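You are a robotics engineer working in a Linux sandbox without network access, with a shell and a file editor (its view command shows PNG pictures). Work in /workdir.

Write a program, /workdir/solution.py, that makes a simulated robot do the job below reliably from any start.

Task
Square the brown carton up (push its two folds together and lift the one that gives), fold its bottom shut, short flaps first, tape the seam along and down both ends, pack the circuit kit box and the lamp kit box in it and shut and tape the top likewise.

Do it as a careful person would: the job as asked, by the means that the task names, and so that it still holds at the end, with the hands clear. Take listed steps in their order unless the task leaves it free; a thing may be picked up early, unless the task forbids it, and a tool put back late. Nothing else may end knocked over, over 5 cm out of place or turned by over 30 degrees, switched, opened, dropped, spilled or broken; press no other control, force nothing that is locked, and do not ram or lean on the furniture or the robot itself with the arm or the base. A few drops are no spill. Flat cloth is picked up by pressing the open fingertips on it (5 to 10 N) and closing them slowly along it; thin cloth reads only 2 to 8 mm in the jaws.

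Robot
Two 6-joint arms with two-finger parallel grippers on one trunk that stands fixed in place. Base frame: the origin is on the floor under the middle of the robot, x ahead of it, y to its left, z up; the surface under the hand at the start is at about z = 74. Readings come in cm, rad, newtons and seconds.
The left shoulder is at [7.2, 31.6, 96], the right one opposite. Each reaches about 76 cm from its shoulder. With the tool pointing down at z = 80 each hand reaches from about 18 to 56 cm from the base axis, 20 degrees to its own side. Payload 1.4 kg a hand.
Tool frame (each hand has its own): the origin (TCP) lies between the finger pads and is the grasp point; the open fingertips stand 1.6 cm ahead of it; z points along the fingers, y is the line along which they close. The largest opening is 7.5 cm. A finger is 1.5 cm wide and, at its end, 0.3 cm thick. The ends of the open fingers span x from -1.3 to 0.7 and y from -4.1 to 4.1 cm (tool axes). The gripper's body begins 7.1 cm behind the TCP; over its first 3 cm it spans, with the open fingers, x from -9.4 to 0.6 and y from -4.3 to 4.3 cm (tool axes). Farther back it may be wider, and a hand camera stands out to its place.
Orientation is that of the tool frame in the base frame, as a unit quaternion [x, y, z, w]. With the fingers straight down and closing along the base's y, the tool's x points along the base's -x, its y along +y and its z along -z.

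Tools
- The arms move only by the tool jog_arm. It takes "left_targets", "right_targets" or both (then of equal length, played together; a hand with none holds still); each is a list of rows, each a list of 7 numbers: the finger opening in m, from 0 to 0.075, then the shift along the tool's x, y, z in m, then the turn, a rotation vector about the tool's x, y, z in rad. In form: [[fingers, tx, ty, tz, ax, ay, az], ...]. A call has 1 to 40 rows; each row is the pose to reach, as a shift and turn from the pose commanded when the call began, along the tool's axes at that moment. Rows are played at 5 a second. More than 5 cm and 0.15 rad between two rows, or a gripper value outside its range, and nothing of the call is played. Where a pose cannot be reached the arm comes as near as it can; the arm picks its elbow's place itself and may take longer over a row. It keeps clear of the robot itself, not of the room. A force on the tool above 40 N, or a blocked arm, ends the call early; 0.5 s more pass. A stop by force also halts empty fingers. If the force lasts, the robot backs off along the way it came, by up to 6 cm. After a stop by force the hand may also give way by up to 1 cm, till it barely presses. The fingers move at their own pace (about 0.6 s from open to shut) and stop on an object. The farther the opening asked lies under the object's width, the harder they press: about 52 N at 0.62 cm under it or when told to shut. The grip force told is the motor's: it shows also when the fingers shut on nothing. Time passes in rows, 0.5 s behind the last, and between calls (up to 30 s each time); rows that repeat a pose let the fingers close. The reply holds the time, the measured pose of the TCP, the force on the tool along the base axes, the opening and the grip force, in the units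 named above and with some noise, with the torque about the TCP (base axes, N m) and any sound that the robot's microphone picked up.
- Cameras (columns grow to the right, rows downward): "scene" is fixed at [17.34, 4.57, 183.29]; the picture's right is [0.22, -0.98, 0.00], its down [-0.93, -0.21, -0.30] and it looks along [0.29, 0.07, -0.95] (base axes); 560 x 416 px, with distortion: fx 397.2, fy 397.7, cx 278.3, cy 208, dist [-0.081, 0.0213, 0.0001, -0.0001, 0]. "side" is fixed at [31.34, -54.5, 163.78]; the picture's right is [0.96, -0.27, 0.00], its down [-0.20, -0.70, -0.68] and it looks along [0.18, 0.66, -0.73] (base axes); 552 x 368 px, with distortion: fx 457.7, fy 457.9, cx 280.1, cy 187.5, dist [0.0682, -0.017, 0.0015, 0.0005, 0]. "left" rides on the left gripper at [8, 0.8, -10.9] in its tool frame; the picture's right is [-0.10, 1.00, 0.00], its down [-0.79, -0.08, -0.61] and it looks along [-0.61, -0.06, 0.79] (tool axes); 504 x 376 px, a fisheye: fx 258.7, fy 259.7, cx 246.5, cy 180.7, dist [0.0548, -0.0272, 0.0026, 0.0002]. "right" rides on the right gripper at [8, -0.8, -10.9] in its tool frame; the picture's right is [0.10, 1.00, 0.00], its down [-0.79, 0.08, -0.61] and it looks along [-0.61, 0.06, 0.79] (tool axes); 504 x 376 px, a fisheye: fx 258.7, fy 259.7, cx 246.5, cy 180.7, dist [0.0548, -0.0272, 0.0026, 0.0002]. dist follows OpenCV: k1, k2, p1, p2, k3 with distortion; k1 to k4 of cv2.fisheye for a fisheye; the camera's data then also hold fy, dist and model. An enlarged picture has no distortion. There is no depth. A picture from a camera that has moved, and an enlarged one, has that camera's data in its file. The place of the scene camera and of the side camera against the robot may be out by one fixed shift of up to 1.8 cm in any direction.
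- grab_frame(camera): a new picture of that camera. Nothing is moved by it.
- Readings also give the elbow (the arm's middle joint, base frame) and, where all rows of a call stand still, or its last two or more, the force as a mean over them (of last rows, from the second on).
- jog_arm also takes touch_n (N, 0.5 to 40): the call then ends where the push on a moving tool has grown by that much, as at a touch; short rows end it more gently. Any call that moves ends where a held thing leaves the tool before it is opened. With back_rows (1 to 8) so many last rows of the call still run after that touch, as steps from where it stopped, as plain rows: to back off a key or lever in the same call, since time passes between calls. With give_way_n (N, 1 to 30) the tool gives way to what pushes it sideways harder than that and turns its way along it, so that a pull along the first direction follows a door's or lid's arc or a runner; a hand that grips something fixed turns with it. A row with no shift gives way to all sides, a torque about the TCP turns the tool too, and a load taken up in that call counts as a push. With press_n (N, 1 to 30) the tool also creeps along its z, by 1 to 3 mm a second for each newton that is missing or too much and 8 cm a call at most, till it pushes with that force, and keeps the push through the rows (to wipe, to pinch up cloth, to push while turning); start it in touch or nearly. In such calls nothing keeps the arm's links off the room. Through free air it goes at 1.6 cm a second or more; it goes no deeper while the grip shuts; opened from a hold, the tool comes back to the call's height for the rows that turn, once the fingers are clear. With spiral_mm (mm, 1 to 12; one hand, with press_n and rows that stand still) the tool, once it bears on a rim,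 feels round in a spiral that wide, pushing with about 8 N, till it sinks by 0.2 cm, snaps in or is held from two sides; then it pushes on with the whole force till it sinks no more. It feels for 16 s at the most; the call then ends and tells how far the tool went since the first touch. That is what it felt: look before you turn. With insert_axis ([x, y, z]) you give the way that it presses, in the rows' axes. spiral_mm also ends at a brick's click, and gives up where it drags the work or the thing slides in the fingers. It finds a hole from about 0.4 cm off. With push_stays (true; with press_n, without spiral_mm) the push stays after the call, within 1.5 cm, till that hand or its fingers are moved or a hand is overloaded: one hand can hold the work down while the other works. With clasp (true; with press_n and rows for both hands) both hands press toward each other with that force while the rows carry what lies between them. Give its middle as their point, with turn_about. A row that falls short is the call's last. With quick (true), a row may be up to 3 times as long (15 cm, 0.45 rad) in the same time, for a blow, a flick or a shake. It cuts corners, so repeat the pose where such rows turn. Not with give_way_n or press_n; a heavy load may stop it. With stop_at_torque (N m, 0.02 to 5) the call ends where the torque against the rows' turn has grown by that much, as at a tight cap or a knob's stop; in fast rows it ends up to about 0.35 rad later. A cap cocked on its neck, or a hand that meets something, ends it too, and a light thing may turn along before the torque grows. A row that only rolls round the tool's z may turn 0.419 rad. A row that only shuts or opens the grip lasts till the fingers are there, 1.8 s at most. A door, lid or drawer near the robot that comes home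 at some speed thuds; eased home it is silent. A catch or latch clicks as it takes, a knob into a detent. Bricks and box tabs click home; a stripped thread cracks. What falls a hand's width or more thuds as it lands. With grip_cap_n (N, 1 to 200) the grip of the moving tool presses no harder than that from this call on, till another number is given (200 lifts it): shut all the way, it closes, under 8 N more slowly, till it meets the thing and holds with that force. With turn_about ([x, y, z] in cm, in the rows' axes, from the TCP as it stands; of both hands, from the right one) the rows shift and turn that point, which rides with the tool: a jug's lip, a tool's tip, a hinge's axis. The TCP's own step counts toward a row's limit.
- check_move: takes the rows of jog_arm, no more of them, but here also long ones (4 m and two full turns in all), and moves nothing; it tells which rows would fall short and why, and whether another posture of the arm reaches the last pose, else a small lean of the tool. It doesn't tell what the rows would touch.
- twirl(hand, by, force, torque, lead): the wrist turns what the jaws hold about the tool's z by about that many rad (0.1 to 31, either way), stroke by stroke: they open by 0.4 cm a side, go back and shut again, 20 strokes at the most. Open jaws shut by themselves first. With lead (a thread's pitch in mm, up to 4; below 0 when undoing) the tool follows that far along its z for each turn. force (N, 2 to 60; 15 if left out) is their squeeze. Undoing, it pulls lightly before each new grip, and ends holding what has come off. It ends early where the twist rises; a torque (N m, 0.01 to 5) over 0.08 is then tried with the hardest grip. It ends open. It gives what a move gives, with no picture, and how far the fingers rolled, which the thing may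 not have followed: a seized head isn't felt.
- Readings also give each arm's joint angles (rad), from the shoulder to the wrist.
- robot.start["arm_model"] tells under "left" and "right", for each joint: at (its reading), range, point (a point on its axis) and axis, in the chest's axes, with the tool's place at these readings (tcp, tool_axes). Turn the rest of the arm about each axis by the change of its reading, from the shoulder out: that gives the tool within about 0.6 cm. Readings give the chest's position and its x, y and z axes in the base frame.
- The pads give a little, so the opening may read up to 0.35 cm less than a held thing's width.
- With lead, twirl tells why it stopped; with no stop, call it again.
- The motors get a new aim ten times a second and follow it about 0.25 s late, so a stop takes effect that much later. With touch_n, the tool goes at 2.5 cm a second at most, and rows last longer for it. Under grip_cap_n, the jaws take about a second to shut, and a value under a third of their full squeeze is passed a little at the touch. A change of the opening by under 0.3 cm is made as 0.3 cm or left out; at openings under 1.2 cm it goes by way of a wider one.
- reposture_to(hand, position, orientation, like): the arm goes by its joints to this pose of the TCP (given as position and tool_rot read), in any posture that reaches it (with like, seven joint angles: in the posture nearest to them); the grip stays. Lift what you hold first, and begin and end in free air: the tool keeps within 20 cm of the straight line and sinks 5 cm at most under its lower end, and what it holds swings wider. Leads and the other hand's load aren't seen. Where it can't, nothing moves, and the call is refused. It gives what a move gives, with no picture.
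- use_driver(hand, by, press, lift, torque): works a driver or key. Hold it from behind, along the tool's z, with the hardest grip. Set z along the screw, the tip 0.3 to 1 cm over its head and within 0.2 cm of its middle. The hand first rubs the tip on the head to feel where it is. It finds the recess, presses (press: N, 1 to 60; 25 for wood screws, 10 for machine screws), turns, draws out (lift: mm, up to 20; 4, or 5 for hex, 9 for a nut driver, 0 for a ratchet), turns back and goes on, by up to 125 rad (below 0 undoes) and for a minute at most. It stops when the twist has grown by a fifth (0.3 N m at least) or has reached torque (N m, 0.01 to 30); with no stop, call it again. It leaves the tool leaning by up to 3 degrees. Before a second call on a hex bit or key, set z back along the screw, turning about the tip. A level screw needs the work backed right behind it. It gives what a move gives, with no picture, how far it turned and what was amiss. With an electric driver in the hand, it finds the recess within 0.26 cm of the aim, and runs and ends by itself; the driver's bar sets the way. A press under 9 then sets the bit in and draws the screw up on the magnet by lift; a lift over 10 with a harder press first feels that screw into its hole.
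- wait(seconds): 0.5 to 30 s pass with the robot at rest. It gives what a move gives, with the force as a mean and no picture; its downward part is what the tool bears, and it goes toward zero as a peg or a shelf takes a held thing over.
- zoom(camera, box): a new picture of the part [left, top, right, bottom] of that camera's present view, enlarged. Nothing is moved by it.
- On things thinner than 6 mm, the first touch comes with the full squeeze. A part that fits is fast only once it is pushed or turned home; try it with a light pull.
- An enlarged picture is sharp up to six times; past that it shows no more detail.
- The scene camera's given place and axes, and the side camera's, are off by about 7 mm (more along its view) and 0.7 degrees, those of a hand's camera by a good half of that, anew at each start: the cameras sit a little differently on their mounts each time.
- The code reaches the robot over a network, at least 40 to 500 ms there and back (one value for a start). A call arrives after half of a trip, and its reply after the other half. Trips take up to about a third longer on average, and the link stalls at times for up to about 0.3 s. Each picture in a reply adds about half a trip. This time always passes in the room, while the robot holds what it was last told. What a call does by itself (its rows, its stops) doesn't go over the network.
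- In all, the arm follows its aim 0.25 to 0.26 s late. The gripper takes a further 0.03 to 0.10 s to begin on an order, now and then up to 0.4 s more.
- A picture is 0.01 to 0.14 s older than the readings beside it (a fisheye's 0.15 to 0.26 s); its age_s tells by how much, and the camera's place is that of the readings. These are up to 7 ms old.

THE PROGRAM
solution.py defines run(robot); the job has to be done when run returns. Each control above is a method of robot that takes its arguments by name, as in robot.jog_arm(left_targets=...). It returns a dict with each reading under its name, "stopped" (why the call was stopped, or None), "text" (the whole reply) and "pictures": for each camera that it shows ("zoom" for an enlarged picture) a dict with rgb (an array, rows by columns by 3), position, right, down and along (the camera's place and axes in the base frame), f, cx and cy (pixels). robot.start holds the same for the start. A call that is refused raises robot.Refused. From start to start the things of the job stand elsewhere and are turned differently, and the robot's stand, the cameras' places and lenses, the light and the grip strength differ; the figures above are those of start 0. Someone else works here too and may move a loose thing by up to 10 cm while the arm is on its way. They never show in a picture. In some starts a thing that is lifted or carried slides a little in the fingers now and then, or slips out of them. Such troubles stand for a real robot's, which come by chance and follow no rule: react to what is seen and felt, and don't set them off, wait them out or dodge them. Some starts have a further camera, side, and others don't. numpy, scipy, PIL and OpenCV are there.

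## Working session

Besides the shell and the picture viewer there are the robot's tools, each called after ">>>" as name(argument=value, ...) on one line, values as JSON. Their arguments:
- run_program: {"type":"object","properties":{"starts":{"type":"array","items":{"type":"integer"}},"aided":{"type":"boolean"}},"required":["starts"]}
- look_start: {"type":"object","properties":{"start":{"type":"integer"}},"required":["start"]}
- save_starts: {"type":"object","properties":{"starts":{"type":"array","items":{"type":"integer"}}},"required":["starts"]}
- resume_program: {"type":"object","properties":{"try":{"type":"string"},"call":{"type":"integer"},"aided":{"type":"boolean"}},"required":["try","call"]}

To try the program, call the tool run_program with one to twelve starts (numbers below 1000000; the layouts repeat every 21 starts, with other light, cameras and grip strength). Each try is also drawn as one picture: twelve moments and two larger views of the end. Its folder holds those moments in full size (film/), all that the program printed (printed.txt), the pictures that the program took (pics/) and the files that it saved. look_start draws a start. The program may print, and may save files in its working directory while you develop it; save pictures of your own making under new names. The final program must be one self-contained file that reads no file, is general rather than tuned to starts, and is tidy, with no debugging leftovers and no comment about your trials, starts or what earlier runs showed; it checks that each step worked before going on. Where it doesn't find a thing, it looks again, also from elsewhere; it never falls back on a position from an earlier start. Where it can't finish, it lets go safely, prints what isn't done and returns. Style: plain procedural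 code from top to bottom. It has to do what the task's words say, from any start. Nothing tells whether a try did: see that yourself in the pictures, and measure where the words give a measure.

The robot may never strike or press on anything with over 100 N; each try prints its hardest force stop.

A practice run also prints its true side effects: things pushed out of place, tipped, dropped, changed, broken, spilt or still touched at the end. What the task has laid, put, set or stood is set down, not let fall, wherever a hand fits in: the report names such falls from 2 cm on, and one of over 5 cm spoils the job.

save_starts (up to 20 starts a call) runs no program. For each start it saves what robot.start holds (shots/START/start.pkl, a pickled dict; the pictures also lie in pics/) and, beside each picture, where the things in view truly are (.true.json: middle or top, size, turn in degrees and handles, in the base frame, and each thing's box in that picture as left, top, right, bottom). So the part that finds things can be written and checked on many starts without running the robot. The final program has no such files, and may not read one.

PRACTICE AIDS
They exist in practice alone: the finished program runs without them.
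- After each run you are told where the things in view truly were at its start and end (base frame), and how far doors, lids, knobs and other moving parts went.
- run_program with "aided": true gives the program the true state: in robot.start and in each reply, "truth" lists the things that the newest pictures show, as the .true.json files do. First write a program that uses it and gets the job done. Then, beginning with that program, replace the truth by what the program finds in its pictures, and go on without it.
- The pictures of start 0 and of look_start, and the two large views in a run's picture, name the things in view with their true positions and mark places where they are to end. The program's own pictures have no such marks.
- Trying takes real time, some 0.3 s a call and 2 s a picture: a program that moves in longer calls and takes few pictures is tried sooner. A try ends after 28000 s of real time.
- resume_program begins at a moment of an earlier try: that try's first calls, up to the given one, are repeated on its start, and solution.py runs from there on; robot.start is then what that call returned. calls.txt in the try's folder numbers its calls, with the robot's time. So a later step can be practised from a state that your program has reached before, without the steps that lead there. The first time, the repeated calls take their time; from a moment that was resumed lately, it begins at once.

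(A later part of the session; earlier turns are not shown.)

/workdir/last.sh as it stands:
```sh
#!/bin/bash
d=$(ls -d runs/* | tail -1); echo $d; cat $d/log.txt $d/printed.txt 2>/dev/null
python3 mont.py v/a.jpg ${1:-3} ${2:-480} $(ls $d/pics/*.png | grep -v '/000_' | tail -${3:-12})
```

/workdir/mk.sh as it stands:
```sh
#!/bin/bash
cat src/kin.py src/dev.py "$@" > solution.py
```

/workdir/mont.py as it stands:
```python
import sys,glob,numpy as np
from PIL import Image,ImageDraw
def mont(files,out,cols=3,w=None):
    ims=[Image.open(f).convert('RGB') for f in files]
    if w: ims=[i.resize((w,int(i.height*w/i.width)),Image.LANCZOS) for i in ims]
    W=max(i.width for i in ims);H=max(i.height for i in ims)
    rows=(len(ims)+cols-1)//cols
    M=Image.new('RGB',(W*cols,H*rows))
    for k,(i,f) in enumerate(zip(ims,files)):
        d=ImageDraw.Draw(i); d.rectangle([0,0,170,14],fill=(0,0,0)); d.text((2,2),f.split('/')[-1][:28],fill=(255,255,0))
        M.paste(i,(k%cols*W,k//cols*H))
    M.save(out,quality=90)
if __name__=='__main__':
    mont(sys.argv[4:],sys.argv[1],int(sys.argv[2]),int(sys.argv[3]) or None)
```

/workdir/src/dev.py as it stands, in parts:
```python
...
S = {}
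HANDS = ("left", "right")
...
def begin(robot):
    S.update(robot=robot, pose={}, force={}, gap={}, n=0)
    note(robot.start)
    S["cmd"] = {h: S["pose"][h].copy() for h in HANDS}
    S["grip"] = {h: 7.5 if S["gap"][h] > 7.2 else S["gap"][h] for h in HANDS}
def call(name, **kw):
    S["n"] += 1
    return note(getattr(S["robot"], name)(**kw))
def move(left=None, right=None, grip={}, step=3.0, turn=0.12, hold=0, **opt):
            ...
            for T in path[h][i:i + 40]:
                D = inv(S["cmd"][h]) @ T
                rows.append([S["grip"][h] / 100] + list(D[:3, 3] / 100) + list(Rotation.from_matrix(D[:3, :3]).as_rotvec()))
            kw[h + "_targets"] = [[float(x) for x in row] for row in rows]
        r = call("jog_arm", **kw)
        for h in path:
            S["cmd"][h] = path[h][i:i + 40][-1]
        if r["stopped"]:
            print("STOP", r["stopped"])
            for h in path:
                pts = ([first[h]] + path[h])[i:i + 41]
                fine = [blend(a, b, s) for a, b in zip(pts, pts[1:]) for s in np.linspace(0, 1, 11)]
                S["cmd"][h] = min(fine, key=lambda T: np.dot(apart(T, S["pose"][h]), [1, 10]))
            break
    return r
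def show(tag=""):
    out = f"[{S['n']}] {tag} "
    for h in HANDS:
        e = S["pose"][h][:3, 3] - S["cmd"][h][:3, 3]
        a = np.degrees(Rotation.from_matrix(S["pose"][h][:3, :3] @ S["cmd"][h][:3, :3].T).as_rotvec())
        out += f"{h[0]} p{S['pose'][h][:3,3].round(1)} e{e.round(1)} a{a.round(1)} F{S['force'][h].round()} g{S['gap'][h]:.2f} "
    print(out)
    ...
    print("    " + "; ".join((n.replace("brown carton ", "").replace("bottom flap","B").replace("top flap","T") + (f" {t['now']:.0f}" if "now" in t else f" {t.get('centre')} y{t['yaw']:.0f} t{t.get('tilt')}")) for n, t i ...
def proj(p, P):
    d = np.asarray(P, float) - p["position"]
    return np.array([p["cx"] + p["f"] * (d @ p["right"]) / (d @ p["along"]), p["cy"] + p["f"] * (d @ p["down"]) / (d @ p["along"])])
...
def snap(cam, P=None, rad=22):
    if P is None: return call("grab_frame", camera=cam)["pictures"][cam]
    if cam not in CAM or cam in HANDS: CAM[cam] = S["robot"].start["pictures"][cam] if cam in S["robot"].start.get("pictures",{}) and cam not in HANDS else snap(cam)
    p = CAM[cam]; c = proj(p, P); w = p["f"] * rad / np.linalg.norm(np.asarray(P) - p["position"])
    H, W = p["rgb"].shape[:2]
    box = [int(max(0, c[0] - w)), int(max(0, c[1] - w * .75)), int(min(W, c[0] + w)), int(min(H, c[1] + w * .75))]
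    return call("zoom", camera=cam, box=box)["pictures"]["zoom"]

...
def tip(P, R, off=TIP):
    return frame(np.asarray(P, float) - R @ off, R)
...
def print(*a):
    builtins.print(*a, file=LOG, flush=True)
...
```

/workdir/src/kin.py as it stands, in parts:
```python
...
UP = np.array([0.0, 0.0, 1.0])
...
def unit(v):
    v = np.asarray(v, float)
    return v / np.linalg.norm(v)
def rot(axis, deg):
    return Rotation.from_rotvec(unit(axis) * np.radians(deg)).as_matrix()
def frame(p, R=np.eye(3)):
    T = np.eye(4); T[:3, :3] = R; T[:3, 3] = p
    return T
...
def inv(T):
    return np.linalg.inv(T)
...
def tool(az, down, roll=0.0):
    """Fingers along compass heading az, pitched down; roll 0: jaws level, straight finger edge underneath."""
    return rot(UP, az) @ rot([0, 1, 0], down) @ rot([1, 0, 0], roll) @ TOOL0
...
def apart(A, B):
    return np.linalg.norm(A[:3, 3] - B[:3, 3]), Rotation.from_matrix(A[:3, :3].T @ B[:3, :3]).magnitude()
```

```bash
cd /workdir; ./last.sh
```

```text
runs/006_start3
    brown carton [47.0, 9.5, 74.2] y-90 t0; red tape gun [50.4, -29.6, 76.9] y10 t0; left wall 2; right wall 2; left B 0; right B -0; back wall 178; left T 0; right T -0; back B 0; front B 0; back T 0; front T 0
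[3] down l p[45.8 22.7 75.4] e[-0.3 -0.3  0.4] a[-0.3  0.7 -0.4] F[-3.  0. 14.] g0.00 r p[ 45.6 -19.5  75.6] e[-0.6 -0.2  0.6] a[-0.2  1.8 -0.6] F[-10.  -7.  32.] g0.00 
    brown carton [47.0, 9.5, 74.2] y-90 t0; left wall 2; right wall 2; red tape gun [50.4, -29.6, 76.9] y10 t0; left B 0; right B -0; left T 0; back wall 178; right T -0; front B 0; back B 0; front T 0; back T 0
STOP stopped in row 5 (right hand): the force on the tool passed its limit at 41 N (the readings are from after the stop); the commanded pose is now the measured one
[4] push l p[45.7 22.4 75.5] e[-0.3  0.   0.5] a[ 1.1  0.7 -0.2] F[-2.  1.  6.] g0.00 r p[ 45.7 -19.4  75.8] e[-0.5 -0.   0.9] a[-2.2  1.6 -1.5] F[-2. -3. 17.] g0.10 
    brown carton [47.0, 9.5, 74.2] y-90 t0; left wall 2; right wall 2; red tape gun [50.4, -29.6, 76.9] y10 t0; left B 0; right B -0; left T 0; back wall 178; right T -0; front B 0; back B 0; front T 0; back T 0
    left wall 2; right wall 2; red tape gun [50.4, -29.6, 76.9] y10 t0; left B 0; right B -0; left T 0; back wall 178; right T -0; front B 0; back B 0; front T 0; back T 0; scrap tray [56.5, -63.0, 75.5] y-90 t0
[6] lift10 l p[45.7 22.4 75.5] e[-0.3  0.   0.5] a[ 1.1  0.7 -0.2] F[-2.  1.  6.] g0.00 r p[ 45.6 -15.4  77.4] e[-0.6  0.2 -0. ] a[-2.3  1.9 -0.3] F[ 0. -0. -4.] g0.00 
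    right wall 2; left wall 2; left B 0; right B -0; back wall 178; right T -0; left T 0; back B 0; front B 0; red tape gun [50.4, -29.6, 76.9] y10 t0; back T 0; front T 0; carton leaflet [87.4, 2.0, 87.3] y-90 t0
    right wall 2; left wall 2; left B 0; right B -0; back wall 178; right T -0; left T 0; back B 0; front B 0; red tape gun [50.4, -29.6, 76.9] y10 t0; back T 0; front T 0; carton leaflet [87.4, 2.0, 87.3] y-90 t0
[8] lift25 l p[45.7 22.4 75.5] e[-0.3  0.   0.5] a[ 1.1  0.7 -0.2] F[-2.  0.  6.] g0.00 r p[ 45.8 -14.2  80.7] e[-0.4  0.4 -0. ] a[-2.1  2.  -0.3] F[ 0. -0. -4.] g0.00 
    left wall 2; right wall 2; left B 0; back wall 178; right B -0; right T -0; left T 0; back B 0; front B 0; back T 0; front T 0; red tape gun [50.4, -29.6, 76.9] y10 t0; carton leaflet [87.4, 2.0, 87.3] y-90 t0
    left wall 2; right wall 2; left B 0; back wall 178; right B -0; right T -0; left T 0; back B 0; front B 0; back T 0; front T 0; red tape gun [50.4, -29.6, 76.9] y10 t0; carton leaflet [87.4, 2.0, 87.3] y-90 t0
[10] lift45 l p[45.7 22.4 75.5] e[-0.3  0.   0.5] a[ 1.1  0.7 -0.2] F[-2.  1.  6.] g0.00 r p[ 46.  -11.4  84.4] e[-0.2  0.4 -0.2] a[-2.1  2.1 -0.2] F[ 1.  0. -4.] g0.00 
    left wall 2; right wall 2; left B 0; back wall 178; right B -0; left T 0; right T -0; back B 0; front B 0; back T 0; front T 0; red tape gun [50.4, -29.6, 76.9] y10 t0; carton leaflet [87.4, 2.0, 87.3] y-90 t0
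    left wall 2; right wall 2; left B 0; back wall 178; right B -0; left T 0; right T -0; back B 0; front B 0; back T 0; front T 0; red tape gun [50.4, -29.6, 76.9] y10 t0; carton leaflet [87.4, 2.0, 87.3] y-90 t0
[12] lift70 l p[45.7 22.4 75.5] e[-0.3  0.   0.5] a[ 1.1  0.7 -0.2] F[-2. -0.  6.] g0.00 r p[46.2 -6.3 87.8] e[0.1 0.6 0. ] a[-1.8  1.7 -0.2] F[-5. -3. -0.] g0.00 
    left wall 2; left B 0; back wall 178; right wall 2; left T 0; front B 0; back B 0; right B -0; back T 0; right T -0; front T 0; red tape gun [50.4, -29.6, 76.9] y10 t0; carton leaflet [87.4, 2.0, 87.3] y-90 t0
    left wall 2; left B 0; back wall 178; right wall 2; left T 0; front B 0; back B 0; right B -0; back T 0; right T -0; front T 0; red tape gun [50.4, -29.6, 76.9] y10 t0; carton leaflet [87.4, 2.0, 87.3] y-90 t0
[14] lift90 l p[45.7 22.4 75.5] e[-0.3  0.   0.5] a[ 1.1  0.7 -0.2] F[-2.  1.  5.] g0.00 r p[46.3 -1.8 88.5] e[ 0.2  0.6 -0.1] a[-1.8  1.7 -0.2] F[-6. -4. -1.] g0.00 
    left wall 2; left B 0; back wall 178; left T 0; front B 0; right wall 2; back B 0; front T 0; back T 0; right B -0; right T -0; red tape gun [50.4, -29.6, 76.9] y10 t0; carton leaflet [87.4, 2.0, 87.3] y-90 t0
    left wall 2; left B 0; back wall 178; left T 0; front B 0; right wall 2; back B 0; front T 0; back T 0; right B -0; right T -0; red tape gun [50.4, -29.6, 76.9] y10 t0; carton leaflet [87.4, 2.0, 87.3] y-90 t0
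[16] release l p[45.7 22.4 75.5] e[-0.3  0.   0.5] a[ 1.1  0.7 -0.2] F[-1.  1.  6.] g0.00 r p[ 46.  -10.3  88. ] e[-0.2  0.5 -0.2] a[-2.8  2.9 -1.6] F[6. 3. 0.] g0.00 
    left wall 2; left B 0; left T 0; right wall 2; back wall 178; front B 0; right B -0; front T 0; back B 0; right T -0; back T 0; red tape gun [50.4, -29.6, 76.9] y10 t0; carton leaflet [87.4, 2.0, 87.3] y-90 t0
```

View /workdir/v/a.jpg

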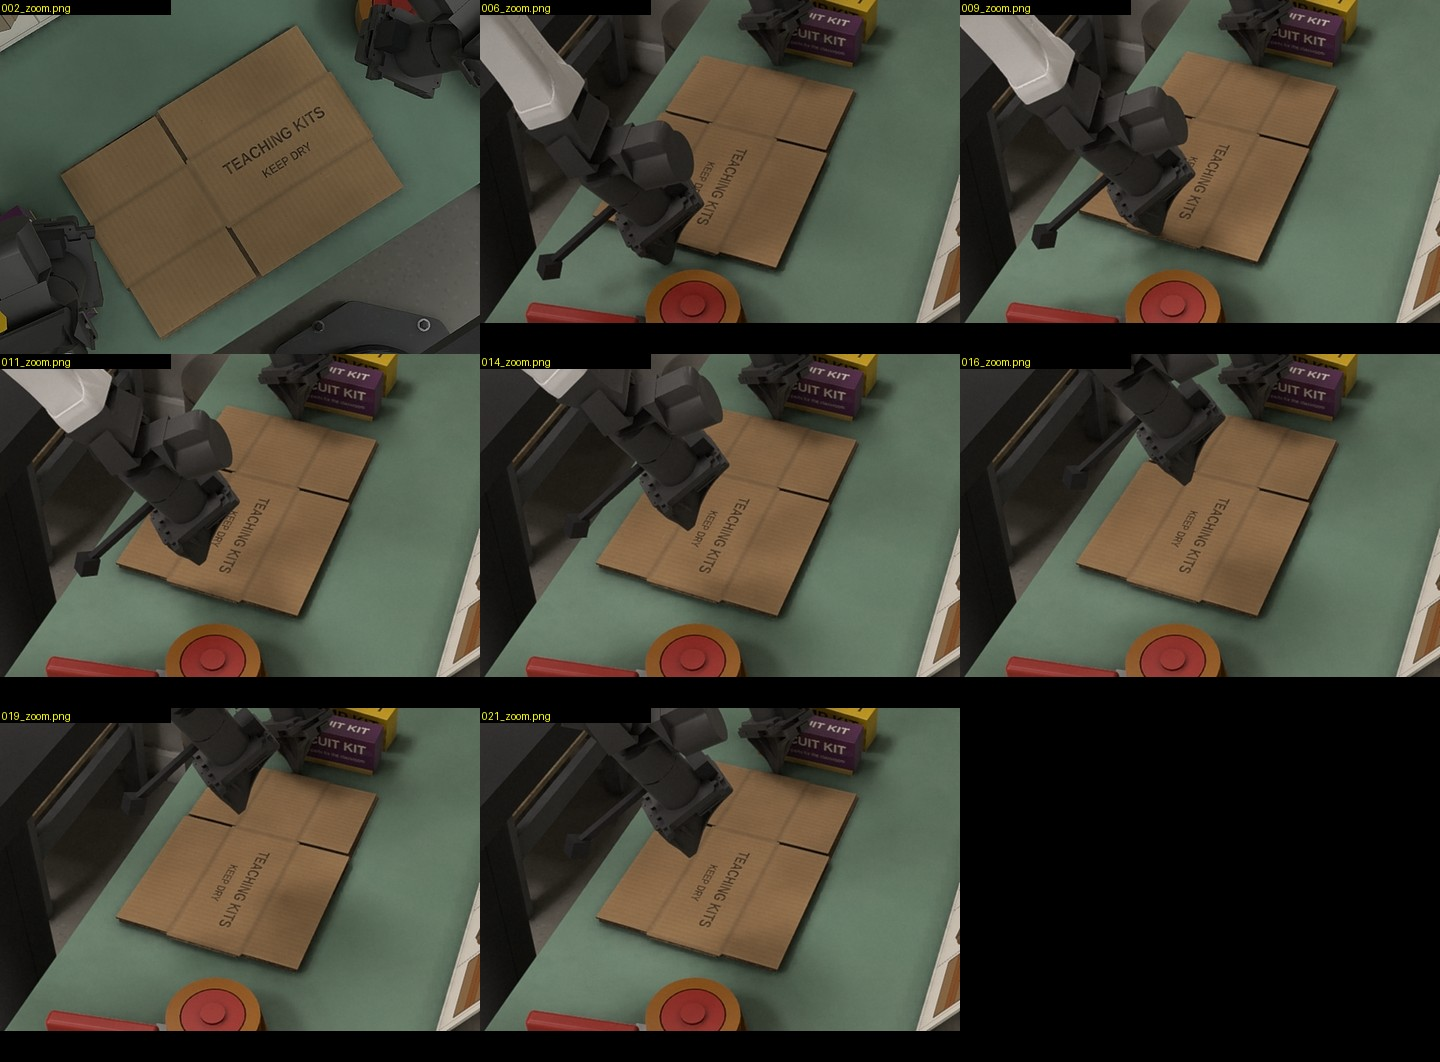

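```bash
cd /workdir; python3 - <<'E'
s=open('src/dev.py').read()
s=s.replace('''                S["cmd"][h] = min(fine, key=lambda T: np.dot(apart(T, S["pose"][h]), [1, 10]))
''','''                S["cmd"][h] = min(fine, key=lambda T: np.dot(apart(T, S["pose"][h]), [1, 10]))
                if "measured one" in r["stopped"]: S["cmd"][h] = S["pose"][h].copy()
''').replace('print("STOP", r["stopped"])','print("STOP", r["stopped"][:75])')
i=s.index('def show(');j=s.index('def proj(')
s=s[:i]+'''def f1(v, n=1): return ",".join(f"{x:.{n}f}" for x in v)
def show(tag="", hands=HANDS):
    out = f"[{S['n']}] {tag} "
    for h in hands:
        if h not in HANDS: h = {"l": "left", "r": "right"}[h]
        e = S["pose"][h][:3, 3] - S["cmd"][h][:3, 3]
        out += f"{h[0].upper()} {f1(S['pose'][h][:3,3])} e{f1(e)} F{f1(S['force'][h],0)} g{S['gap'][h]:.1f} "
    print(out)
def parts():
    T = S.get("truth", {})
    g = lambda n: f"{T['brown carton ' + n]['now']:.0f}" if 'brown carton ' + n in T else "-"
    c = T.get("brown carton")
    print("    ", f"c {f1(c['centre'])} y{c['yaw']:.0f} t{c['tilt']}" if c else "", "wall", g("right wall"), g("left wall"),
          *(e + "(lrfb) " + " ".join(g(f"{s} {e} flap") for s in ("left", "right", "front", "back")) for e in ("bottom", "top")))
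def shift(h, d):
    return frame(d) @ S["cmd"][h]
'''+s[j:]
open('src/dev.py','w').write(s)
E
cat > e2.py <<'E'
def run(robot):
    begin(robot)
    RL=tool(-25,60); RR=tool(45,55)
    move(left=tip([47,22,86],RL),right=tip([47,-18.5,86],RR),grip=dict(left=0,right=0))
    snap('scene',[47,0,76],30); parts()
    move(left=tip([47,22,75.5],RL),right=tip([47,-18.5,75.5],RR),step=1.5,hold=2); show('near')
    for h in HANDS:
        move(**{h:shift(h,[0,0,-3])},step=0.2,touch_n=5); show('touch',[h])
        for i in range(3):
            move(**{h:shift(h,[0,0,-.15])},hold=2); show('p',[h])
        call('wait',seconds=3); show('wait',[h])
        for i in range(4):
            move(**{h:shift(h,[0,0,.15])},hold=2); show('u',[h])
    move(left=shift('left',[0,-1.5,0]),right=shift('right',[0,2.5,0]),step=0.5,hold=2); show('push'); parts()
    move(right=shift('right',[0,.7,0]),step=0.5,hold=2); show('push'); parts()
    for a in (10,25,45,70,90):
        r=np.radians(a)
        move(right=tip([47,-1.5-13.5*np.cos(r),74.2+13.5*np.sin(r)],RR),step=0.7,hold=2); show(f'lift{a}'); parts()
        snap('side',[47,0,76],30)
    move(right=tip([47,-10,87],RR),step=1,hold=5); show('release')
    snap('side',[47,0,76],30);parts()
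E
./mk.sh e2.py
```

```text
(no output)
```

>>> run_program(starts=[3], aided=true)

```text
start 3: the program ran to its end; ended at 68 s after 35 calls; force stops 0; side effects: none; picture: runs/007_start3/film.png
truly, at the start (base frame, cm): circuit kit box middle [49.5, 28.0, 77.2], turned 2.0 degrees; brown carton inside top [42.5, 9.5, 81.8], turned -90.0 degrees; lamp kit box middle [50.0, 35.8, 77.2], turned 173.0 degrees; red tape gun middle [50.4, -29.6, 76.9], turned 10.0 degrees; brown carton right bottom flap middle [38.5, -9.0, 74.4], turned to -0.0 degrees (shut 90.0, open 0.0); brown carton back bottom flap middle [38.1, -5.5, 75.1], turned to 0.0 degrees (shut 90.0, open 0.0); brown carton right wall middle [47.0, -9.0, 74.4], turned to 2.0 degrees (shut 90.0, open 0.0); brown carton back wall middle [47.0, -5.5, 75.1], turned to 178.0 degrees (shut 90.0, open 0.0); scrap tray middle [56.5, -63.0, 75.5], turned -90.0 degrees; brown carton right top flap middle [55.5, -9.0, 74.4], turned to -0.0 degrees (shut 90.0, open 0.0)
truly, at the end (base frame, cm): circuit kit box middle [49.5, 28.1, 77.2], turned 1.0 degrees; brown carton inside top [42.7, 10.7, 81.8], turned -91.0 degrees; lamp kit box middle [50.0, 35.8, 77.2], turned 173.0 degrees; brown carton left wall middle [47.2, 14.2, 74.8], turned to 2.0 degrees (shut 90.0, open 0.0); brown carton left bottom flap middle [38.7, 14.3, 74.8], turned to 0.0 degrees (shut 90.0, open 0.0); brown carton left top flap middle [55.7, 14.1, 74.8], turned to 0.0 degrees (shut 90.0, open 0.0); brown carton front bottom flap middle [38.2, 10.8, 74.2], turned to 0.0 degrees (shut 90.0, open 0.0); brown carton right wall middle [46.9, -7.8, 74.4], turned to 2.0 degrees (shut 90.0, open 0.0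); brown carton back wall middle [46.9, -4.3, 75.1], turned to 178.0 degrees (shut 90.0, open 0.0); brown carton front top flap middle [56.0, 10.6, 74.2], turned to 0.0 degrees (shut 90.0, open 0.0); brown carton right bottom flap middle [38.4, -7.7, 74.4], turned to -0.0 degrees (shut 90.0, open 0.0); brown carton right top flap middle [55.4, -7.9, 74.4], turned to -0.0 degrees (shut 90.0, open 0.0); brown carton back bottom flap middle [38.0, -4.2, 75.1], turned to 0.0 degrees (shut 90.0, open 0.0); brown carton back top flap middle [55.8, -4.4, 75.1], turned to 0.0 degrees (shut 90.0, open 0.0); red tape gun middle [50.4, -29.6, 76.9], turned 10.0 degrees; carton leaflet middle [87.4, 2.0, 87.3], turned -90.0 degrees
truly, parts that move: brown carton right bottom flap turns from 90 (shut) to 0 (open) degrees: -0 at the start, -0 to -0 on the way, -0 at the end; brown carton back bottom flap turns from 90 (shut) to 0 (open) degrees: 0 at the start, 0 to 0 on the way, 0 at the end; brown carton right wall turns from 90 (shut) to 0 (open) degrees: 2 at the start, 2 to 2 on the way, 2 at the end; brown carton back wall turns from 90 (shut) to 0 (open) degrees: 178 at the start, 178 to 178 on the way, 178 at the end; brown carton right top flap turns from 90 (shut) to 0 (open) degrees: -0 at the start, -0 to -0 on the way, -0 at the end; brown carton left wall turns from 90 (shut) to 0 (open) degrees: 2 at the start, 2 to 2 on the way, 2 at the end; brown carton left bottom flap turns from 90 (shut) to 0 (open) degrees: 0 at the start, 0 to 0 on the way, 0 at the end; brown carton left top flap turns from 90 (shut) to 0 (open) degrees: 0 at the start, 0 to 0 on the way, 0 at the end
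```

```bash
cd /workdir; ./last.sh 3 480 6
```

```text
runs/007_start3
     c 47.0,9.5,74.2 y-90 t0 wall 2 2 bottom(lrfb) 0 -0 0 0 top(lrfb) 0 -0 0 0
[3] near L 45.8,22.3,76.9 e-0.2,-0.2,0.1 F-1,1,3 g0.0 R 46.1,-19.5,76.6 e-0.1,-0.2,-0.1 F-2,0,2 g0.0 
STOP stopped in row 5 (left hand): the force on the tool changed by as much as w
[4] touch L 46.1,22.3,76.5 e0.1,-0.2,0.0 F5,-1,-2 g0.0 
[5] p L 46.1,22.3,76.4 e0.1,-0.1,0.1 F-1,-0,-0 g0.0 
[6] p L 46.1,22.4,76.3 e0.0,-0.1,0.2 F-3,-1,2 g0.0 
[7] p L 46.0,22.4,76.2 e0.0,-0.1,0.2 F-3,-1,3 g0.0 
[8] wait L 46.0,22.4,76.1 e0.0,-0.1,0.1 F-3,-1,3 g0.0 
[9] u L 46.1,22.4,76.2 e0.0,-0.1,0.0 F-4,-0,0 g0.0 
[10] u L 46.1,22.4,76.2 e0.0,-0.1,-0.1 F1,-0,-2 g0.0 
[11] u L 46.1,22.4,76.3 e0.1,-0.1,-0.2 F2,-0,-4 g0.0 
[12] u L 46.1,22.4,76.4 e0.0,-0.1,-0.2 F0,-0,-4 g0.0 
STOP stopped in row 6 (right hand): the force on the tool changed by as much as 
[13] touch R 46.1,-19.6,76.1 e-0.1,-0.2,0.0 F-5,-0,3 g0.0 
[14] p R 46.1,-19.4,76.0 e-0.1,-0.1,0.1 F-6,-1,4 g0.0 
[15] p R 46.1,-19.4,75.9 e-0.1,-0.1,0.2 F-6,-3,9 g0.0 
[16] p R 46.1,-19.4,75.9 e-0.1,-0.1,0.3 F-2,-3,15 g0.0 
[17] wait R 46.1,-19.4,75.9 e-0.1,-0.1,0.3 F-3,-3,16 g0.0 
[18] u R 46.1,-19.5,75.9 e-0.1,-0.1,0.2 F-1,-2,10 g0.0 
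[19] u R 46.1,-19.5,76.0 e-0.1,-0.1,0.1 F-0,-2,9 g0.0 
[20] u R 46.1,-19.4,76.0 e-0.1,-0.1,-0.0 F2,-1,4 g0.0 
[21] u R 46.1,-19.4,76.1 e-0.1,-0.1,-0.1 F5,0,-1 g0.0 
[22] push L 46.0,20.9,76.5 e-0.1,-0.1,-0.1 F-4,1,2 g0.0 R 46.1,-17.4,76.1 e-0.1,-0.6,-0.1 F-4,-1,3 g0.0 
     c 47.0,9.5,74.2 y-90 t0 wall 2 2 bottom(lrfb) 0 -0 0 0 top(lrfb) 0 -0 0 0
[23] push L 46.0,20.9,76.5 e-0.1,-0.1,-0.1 F-5,1,2 g0.0 R 46.1,-16.5,76.1 e-0.1,-0.3,-0.1 F-4,-2,2 g0.0 
     c 47.1,10.2,74.2 y-91 t0 wall 2 2 bottom(lrfb) 0 -0 0 0 top(lrfb) 0 -0 0 0
[24] lift10 L 46.0,20.9,76.5 e-0.0,-0.1,-0.1 F-3,1,3 g0.0 R 46.2,-15.8,77.3 e0.0,-0.2,-0.4 F2,-0,-4 g0.0 
     c 47.1,10.7,74.2 y-91 t0 wall 2 2 bottom(lrfb) 0 -0 0 0 top(lrfb) 0 -0 0 0
[26] lift25 L 46.0,20.9,76.5 e-0.0,-0.1,-0.1 F-2,1,1 g0.0 R 46.3,-14.6,80.7 e0.1,-0.0,-0.3 F2,-0,-4 g0.0 
      wall 2 2 bottom(lrfb) 0 -0 0 0 top(lrfb) 0 -0 0 0
[28] lift45 L 46.0,20.8,76.5 e-0.0,-0.1,-0.2 F0,1,0 g0.0 R 46.3,-11.9,84.6 e0.1,-0.1,-0.3 F1,-1,-3 g0.0 
      wall 2 2 bottom(lrfb) 0 -0 0 0 top(lrfb) 0 -0 0 0
[30] lift70 L 46.0,20.8,76.5 e-0.0,-0.1,-0.2 F-0,0,0 g0.0 R 46.5,-6.9,88.0 e0.3,0.0,0.0 F-6,-3,-0 g0.0 
      wall 2 2 bottom(lrfb) 0 -0 0 0 top(lrfb) 0 -0 0 0
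[32] lift90 L 46.0,20.8,76.4 e-0.0,-0.1,-0.2 F1,-0,0 g0.0 R 46.6,-2.3,88.8 e0.4,-0.0,-0.1 F-6,-5,-1 g0.0 
      wall 2 2 bottom(lrfb) 0 -0 0 0 top(lrfb) 0 -0 0 0
[34] release L 46.0,20.8,76.4 e-0.0,-0.1,-0.2 F1,1,0 g0.0 R 46.3,-11.1,87.8 e0.1,-0.3,-0.3 F4,3,-1 g0.0 
      wall 2 2 bottom(lrfb) 0 -0 0 0 top(lrfb) 0 -0 0 0
```

View /workdir/v/a.jpg

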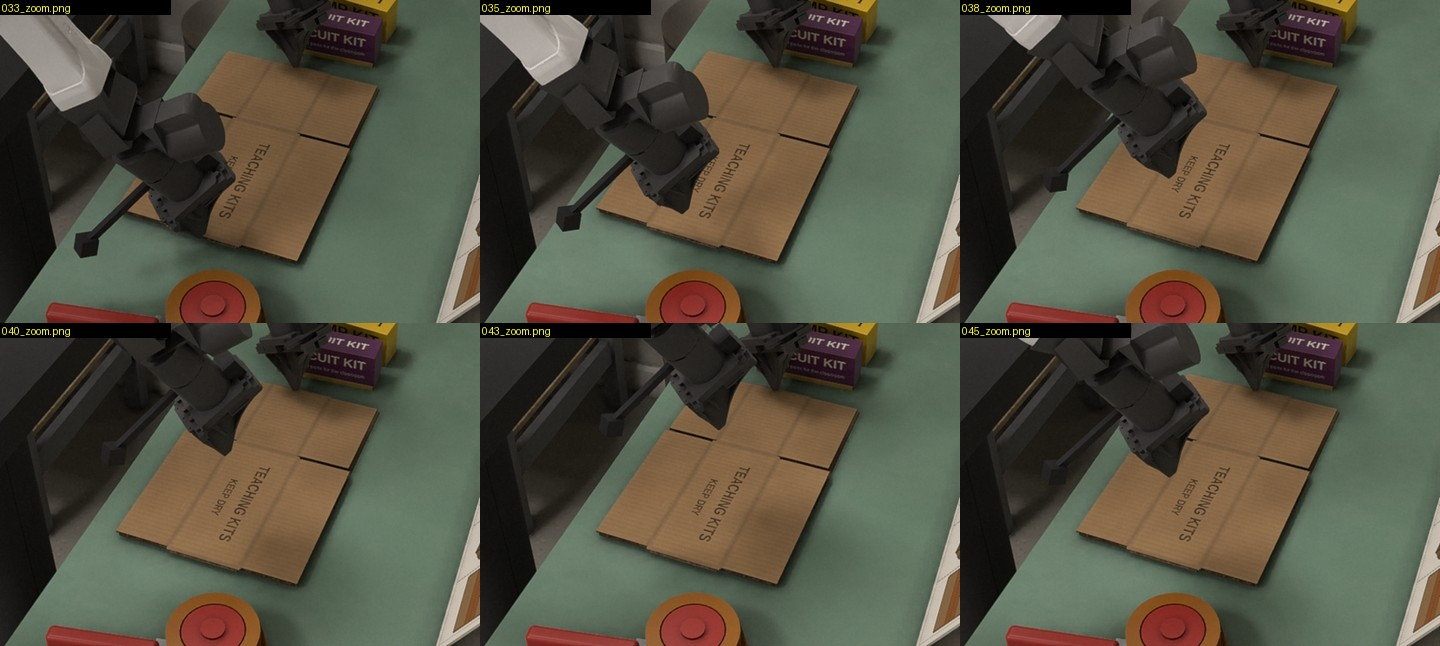

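```bash
cd /workdir; cat > e2.py <<'E'
def run(robot):
    begin(robot)
    RL=tool(-25,60); RR=tool(45,55)
    move(left=tip([47,22,86],RL),right=tip([47,-18.5,86],RR),grip=dict(left=0,right=0))
    snap('scene',[47,0,76],30)
    move(left=tip([47,22,75.8],RL),right=tip([47,-18.5,75.8],RR),step=1.5,hold=2); show('near')
    for h in HANDS:
        move(**{h:shift(h,[0,0,-3])},step=0.2,touch_n=13); show('touch',[h])
        move(**{h:shift(h,[0,0,.1])},hold=2); show('u',[h])
    move(left=shift('left',[0,-1.5,0]),right=shift('right',[0,2.,0]),step=0.5,hold=2); show('push'); parts()
    move(right=shift('right',[0,2.5,0]),step=0.2,hold=2,touch_n=12); show('push'); parts()
    p0=S['cmd']['right'].copy()
    for a in (10,25,45,70,90):
        r=np.radians(a)
        move(right=frame([0,15*(1-np.cos(r))+0.4,15*np.sin(r)])@p0,step=0.7,hold=2); show(f'lift{a}'); parts()
        snap('side',[47,0,76],30)
    move(right=shift('right',[0,-8,0]),step=1,hold=5); show('release')
    snap('side',[47,0,76],30);parts()
E
./mk.sh e2.py
```

```text
(no output)
```

>>> run_program(starts=[3], aided=true)

```text
start 3: the program ran to its end; ended at 46 s after 21 calls; force stops 0; side effects: carton right is still touched; carton left is still touched; picture: runs/008_start3/film.png
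truly, at the start (base frame, cm): circuit kit box middle [49.5, 28.0, 77.2], turned 2.0 degrees; brown carton inside top [42.5, 9.5, 81.8], turned -90.0 degrees; lamp kit box middle [50.0, 35.8, 77.2], turned 173.0 degrees; red tape gun middle [50.4, -29.6, 76.9], turned 10.0 degrees; brown carton right bottom flap middle [38.5, -9.0, 74.4], turned to -0.0 degrees (shut 90.0, open 0.0); brown carton back bottom flap middle [38.1, -5.5, 75.1], turned to 0.0 degrees (shut 90.0, open 0.0); brown carton right wall middle [47.0, -9.0, 74.4], turned to 2.0 degrees (shut 90.0, open 0.0); brown carton back wall middle [47.0, -5.5, 75.1], turned to 178.0 degrees (shut 90.0, open 0.0); scrap tray middle [56.5, -63.0, 75.5], turned -90.0 degrees; brown carton right top flap middle [55.5, -9.0, 74.4], turned to -0.0 degrees (shut 90.0, open 0.0)
truly, at the end (base frame, cm): circuit kit box middle [49.7, 29.8, 77.2], turned -9.0 degrees; brown carton inside top [43.1, 17.4, 85.5], turned -91.0 degrees; lamp kit box middle [50.0, 35.8, 77.2], turned 173.0 degrees; brown carton left wall middle [47.6, 18.0, 77.6], turned to 2.1 degrees (shut 90.0, open 0.0); brown carton right wall middle [47.4, -2.5, 85.7], turned to 2.1 degrees (shut 90.0, open 0.0); brown carton left bottom flap middle [39.1, 18.0, 77.6], turned to 0.0 degrees (shut 90.0, open 0.0); brown carton left top flap middle [56.1, 17.9, 77.6], turned to 0.0 degrees (shut 90.0, open 0.0); brown carton right bottom flap middle [38.9, -2.4, 85.7], turned to -0.0 degrees (shut 90.0, open 0.0); brown carton back wall middle [47.4, 1.0, 85.0], turned to 177.9 degrees (shut 90.0, open 0.0); brown carton right top flap middle [55.8, -2.6, 85.7], turned to -0.0 degrees (shut 90.0, open 0.0); brown carton front bottom flap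 middle [38.6, 14.5, 78.4], turned to 0.0 degrees (shut 90.0, open 0.0); brown carton front top flap middle [56.4, 14.4, 78.4], turned to 0.0 degrees (shut 90.0, open 0.0); brown carton back bottom flap middle [38.5, 1.1, 85.0], turned to 0.0 degrees (shut 90.0, open 0.0); brown carton back top flap middle [56.3, 0.9, 85.0], turned to 0.0 degrees (shut 90.0, open 0.0); red tape gun middle [50.4, -29.6, 76.9], turned 10.0 degrees; carton leaflet middle [87.4, 2.0, 87.3], turned -90.0 degrees
truly, parts that move: brown carton right bottom flap turns from 90 (shut) to 0 (open) degrees: -0 at the start, -0 to -0 on the way, -0 at the end; brown carton back bottom flap turns from 90 (shut) to 0 (open) degrees: 0 at the start, 0 to 0 on the way, 0 at the end; brown carton right wall turns from 90 (shut) to 0 (open) degrees: 2 at the start, 2 to 2.1 on the way, 2.1 at the end; brown carton back wall turns from 90 (shut) to 0 (open) degrees: 178 at the start, 177.9 to 178 on the way, 177.9 at the end; brown carton right top flap turns from 90 (shut) to 0 (open) degrees: -0 at the start, -0 to -0 on the way, -0 at the end; brown carton left wall turns from 90 (shut) to 0 (open) degrees: 2 at the start, 2 to 2.1 on the way, 2.1 at the end; brown carton left bottom flap turns from 90 (shut) to 0 (open) degrees: 0 at the start, 0 to 0 on the way, 0 at the end; brown carton left top flap turns from 90 (shut) to 0 (open) degrees: 0 at the start, 0 to 0 on the way, 0 at the end
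```

```bash
cd /workdir; ./last.sh 3 480 6
```

```text
runs/008_start3
[3] near L 45.9,22.3,77.2 e-0.2,-0.1,0.1 F0,1,3 g0.0 R 46.1,-19.4,77.0 e-0.0,-0.1,0.0 F0,1,2 g0.0 
STOP stopped in row 12 (left hand): the force on the tool changed by as much as 
[4] touch L 46.0,22.3,75.5 e-0.0,-0.1,0.0 F2,-0,5 g0.0 
[5] u L 46.0,22.4,75.5 e-0.0,-0.1,-0.1 F-3,-1,3 g0.0 
STOP stopped in row 9 (right hand): the force on the tool changed by as much as 
[6] touch R 46.0,-19.5,76.0 e-0.1,-0.1,0.0 F0,-1,5 g0.0 
[7] u R 46.0,-19.5,76.0 e-0.1,-0.1,-0.1 F-0,-1,3 g0.0 
[8] push L 45.9,20.9,75.5 e-0.1,0.0,-0.1 F-4,2,2 g0.0 R 46.0,-17.9,76.0 e-0.2,-0.6,-0.0 F-3,-1,2 g0.0 
     c 47.0,9.4,74.2 y-90 t0 wall 2 2 bottom(lrfb) 0 -0 0 0 top(lrfb) 0 -0 0 0
[9] push L 46.1,21.6,75.5 e0.1,0.7,-0.1 F-3,4,3 g0.0 R 46.5,-16.2,76.0 e0.3,-1.3,-0.0 F-4,-8,8 g0.0 
     c 47.1,10.3,74.2 y-89 t0 wall 2 2 bottom(lrfb) 0 -0 0 0 top(lrfb) 0 -0 0 0
[10] lift10 L 46.2,21.8,75.6 e0.2,0.9,-0.1 F-2,4,3 g0.0 R 46.2,-15.8,78.0 e0.0,-1.6,-0.7 F2,-5,-4 g0.0 
     c 47.0,10.5,74.7 y-90 t3 wall 2 2 bottom(lrfb) 0 -0 0 0 top(lrfb) 0 -0 0 0
[12] lift25 L 46.4,22.0,75.6 e0.3,1.1,-0.0 F-2,5,4 g0.0 R 46.3,-15.0,81.6 e0.1,-2.0,-0.8 F0,-8,-3 g0.0 
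      wall 2 2 bottom(lrfb) 0 -0 0 0 top(lrfb) 0 -0 0 0
[14] lift45 L 46.5,22.7,75.6 e0.5,1.8,0.0 F-3,7,4 g0.0 R 46.6,-13.0,85.8 e0.4,-3.0,-0.9 F0,-12,-1 g0.0 
      wall 2 2 bottom(lrfb) 0 -0 0 0 top(lrfb) 0 -0 0 0
[16] lift70 L 46.8,24.0,75.7 e0.7,3.0,0.1 F-1,11,6 g0.0 R 47.0,-9.7,89.7 e0.9,-5.1,-0.5 F-4,-21,6 g0.0 
      wall 2 2 bottom(lrfb) 0 -0 0 0 top(lrfb) 0 -0 0 0
[18] lift90 L 46.9,25.3,75.9 e0.9,4.4,0.3 F-2,14,8 g0.0 R 47.4,-6.9,90.7 e1.2,-7.5,-0.4 F-3,-27,9 g0.0 
      wall 2 2 bottom(lrfb) 0 -0 0 0 top(lrfb) 0 -0 0 0
[20] release L 47.1,24.2,75.9 e1.1,3.3,0.3 F-0,9,7 g0.0 R 46.4,-9.5,90.4 e0.2,-2.1,-0.7 F4,-3,1 g0.0 
      wall 2 2 bottom(lrfb) 0 -0 0 0 top(lrfb) 0 -0 0 0
```

View /workdir/v/a.jpg

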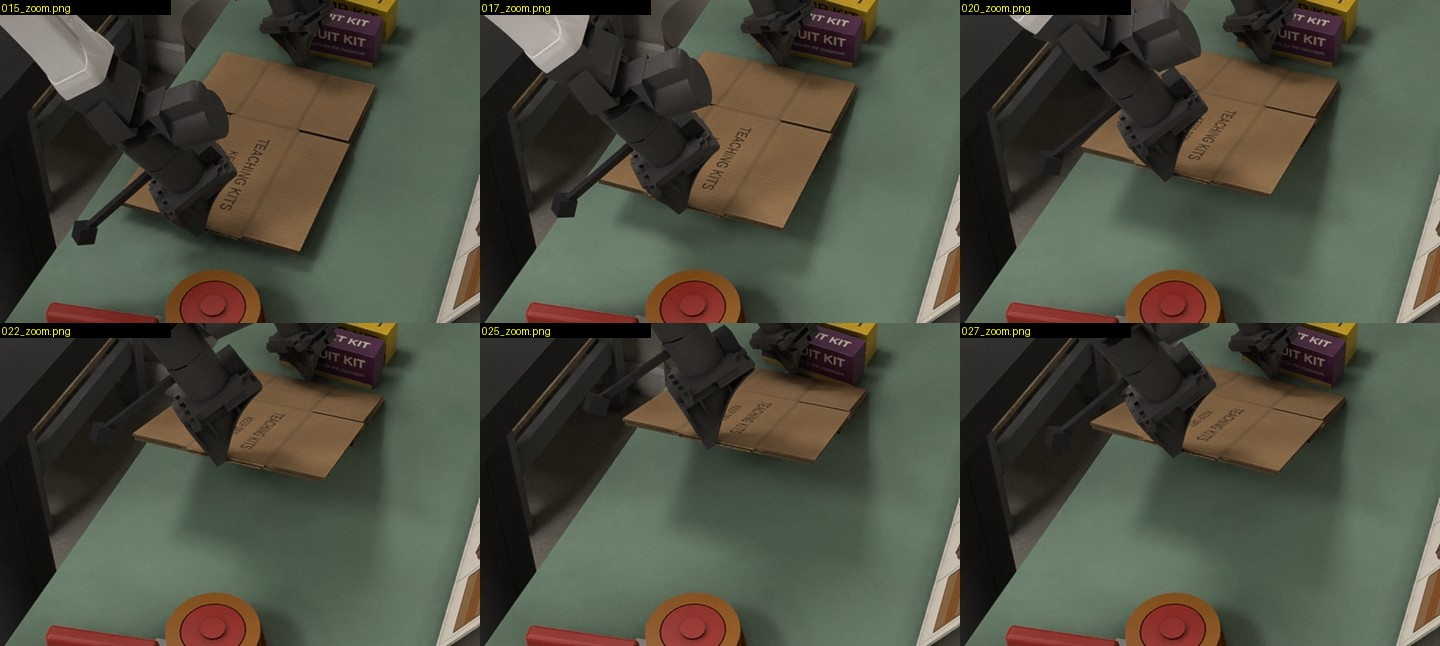

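```bash
cd /workdir; cat >> src/dev.py <<'E'
def cam_pose(hand, eye, target, roll=0.0):
    s = 1 if hand == "left" else -1
    along = unit([-0.61, -0.06 * s, 0.79]); right = unit([-0.1 * s, 1, 0]); right = unit(right - (right @ along) * along)
    C = frame([8, 0.8 * s, -10.9], np.column_stack([right, np.cross(along, right), along]))
    z = unit(np.asarray(target, float) - eye); x = unit(np.cross(UP, z))
    W = frame(eye, np.column_stack([x, np.cross(z, x), z]) @ rot([0, 0, 1], roll))
    return W @ inv(C)
E
cat > e3.py <<'E'
def run(robot):
    begin(robot)
    move(right=tip([40,-18,86],tool(20,50)))
    move(right=tip([37.5,-17,76],tool(5,46)),hold=2); show('r')
    snap('right',[42,-16.5,74.6],2.5)
    snap('right',[39,-16.5,74.6],8)
    move(right=tip([38,-20,77],tool(35,46)),hold=2); show('r')
    snap('right',[43,-16.5,74.6],3)
    move(right=tip([38,-20,90],tool(35,46)))
    move(left=tip([40,20,88],tool(-5,50)))
    move(left=tip([37.5,21,76],tool(-5,46)),hold=2)
    snap('left',[42,20.5,74.6],2.5)
    move(left=tip([37.5,21,90],tool(-5,46)),hold=2)
    move(right=tip([46,-21,90],tool(25,70)))
    move(right=tip([47,-20,84],tool(25,60)),hold=2)
    snap('right',[50,-30,77],14)
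    snap('scene',[50.4,-29.6,77],20)
E
./mk.sh e3.py
```

```text
(no output)
```

>>> run_program(starts=[3])

```text
start 3: the program ran to its end; ended at 30 s after 20 calls; force stops 0; side effects: none; picture: runs/009_start3/film.png
truly, at the start (base frame, cm): circuit kit box middle [49.5, 28.0, 77.2], turned 2.0 degrees; brown carton inside top [42.5, 9.5, 81.8], turned -90.0 degrees; lamp kit box middle [50.0, 35.8, 77.2], turned 173.0 degrees; red tape gun middle [50.4, -29.6, 76.9], turned 10.0 degrees; brown carton right bottom flap middle [38.5, -9.0, 74.4], turned to -0.0 degrees (shut 90.0, open 0.0); brown carton back bottom flap middle [38.1, -5.5, 75.1], turned to 0.0 degrees (shut 90.0, open 0.0); brown carton right wall middle [47.0, -9.0, 74.4], turned to 2.0 degrees (shut 90.0, open 0.0); brown carton back wall middle [47.0, -5.5, 75.1], turned to 178.0 degrees (shut 90.0, open 0.0); scrap tray middle [56.5, -63.0, 75.5], turned -90.0 degrees; brown carton right top flap middle [55.5, -9.0, 74.4], turned to -0.0 degrees (shut 90.0, open 0.0)
truly, at the end (base frame, cm): brown carton middle [47.6, 9.8, 74.2], turned -87.0 degrees; circuit kit box middle [49.5, 28.0, 77.2], turned 2.0 degrees; brown carton inside top [43.2, 9.5, 81.9], turned -87.0 degrees; lamp kit box middle [50.0, 35.8, 77.2], turned 173.0 degrees; red tape gun middle [50.4, -29.6, 76.9], turned 10.0 degrees; brown carton right wall middle [48.8, -8.7, 74.4], turned to 2.0 degrees (shut 90.0, open 0.0); brown carton right bottom flap middle [40.3, -9.2, 74.4], turned to -0.1 degrees (shut 90.0, open 0.0); brown carton left bottom flap middle [38.9, 12.8, 74.8], turned to 0.5 degrees (shut 90.0, open 0.0); brown carton back wall middle [48.5, -5.2, 75.1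], turned to 178.0 degrees (shut 90.0, open 0.0); brown carton back bottom flap middle [39.7, -5.7, 75.1], turned to 0.5 degrees (shut 90.0, open 0.0); brown carton right top flap middle [57.2, -8.2, 74.4], turned to 0.1 degrees (shut 90.0, open 0.0); brown carton front bottom flap middle [38.8, 9.2, 74.2], turned to -0.1 degrees (shut 90.0, open 0.0); brown carton left wall middle [47.4, 13.3, 74.8], turned to 2.0 degrees (shut 90.0, open 0.0); brown carton back top flap middle [57.4, -4.6, 75.1], turned to 0.0 degrees (shut 90.0, open 0.0); brown carton left top flap middle [55.9, 13.8, 74.8], turned to 0.0 degrees (shut 90.0, open 0.0); brown carton front top flap middle [56.5, 10.3, 74.2], turned to 0.0 degrees (shut 90.0, open 0.0)
truly, parts that move: brown carton right bottom flap turns from 90 (shut) to 0 (open) degrees: -0 at the start, -0.2 to -0 on the way, -0.1 at the end; brown carton back bottom flap turns from 90 (shut) to 0 (open) degrees: 0 at the start, 0 to 0.6 on the way, 0.5 at the end; brown carton right wall turns from 90 (shut) to 0 (open) degrees: 2 at the start, 2 to 2 on the way, 2 at the end; brown carton back wall turns from 90 (shut) to 0 (open) degrees: 178 at the start, 178 to 178 on the way, 178 at the end; brown carton right top flap turns from 90 (shut) to 0 (open) degrees: -0 at the start, -0 to 0.1 on the way, 0.1 at the end; brown carton back top flap turns from 90 (shut) to 0 (open) degrees: 0 at the start, 0 to 0 on the way, 0 at the end; brown carton front bottom flap turns from 90 (shut) to 0 (open) degrees: 0 at the start, -0.1 to 0 on the way, -0.1 at the end; brown carton left bottom flap turns from 90 (shut) to 0 (open) degrees: 0 at the start, 0 to 0.5 on the way, 0.5 at the end
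```

```bash
cd /workdir; d=$(ls -d runs/* | tail -1); cat $d/log.txt $d/printed.txt; python3 mont.py v/a.jpg 2 700 $(ls $d/pics/*zoom.png | head -4)
```

```text
[2] r L 18.8,52.5,100.5 e0.0,0.0,0.0 F-0,-0,-0 g7.5 R 36.0,-17.0,77.0 e-0.1,0.2,0.0 F0,0,5 g7.5 
[7] r L 18.8,52.5,100.5 e0.0,0.0,0.0 F0,-0,-1 g7.5 R 37.0,-20.9,77.9 e0.1,-0.2,-0.0 F0,1,-4 g7.5 
```

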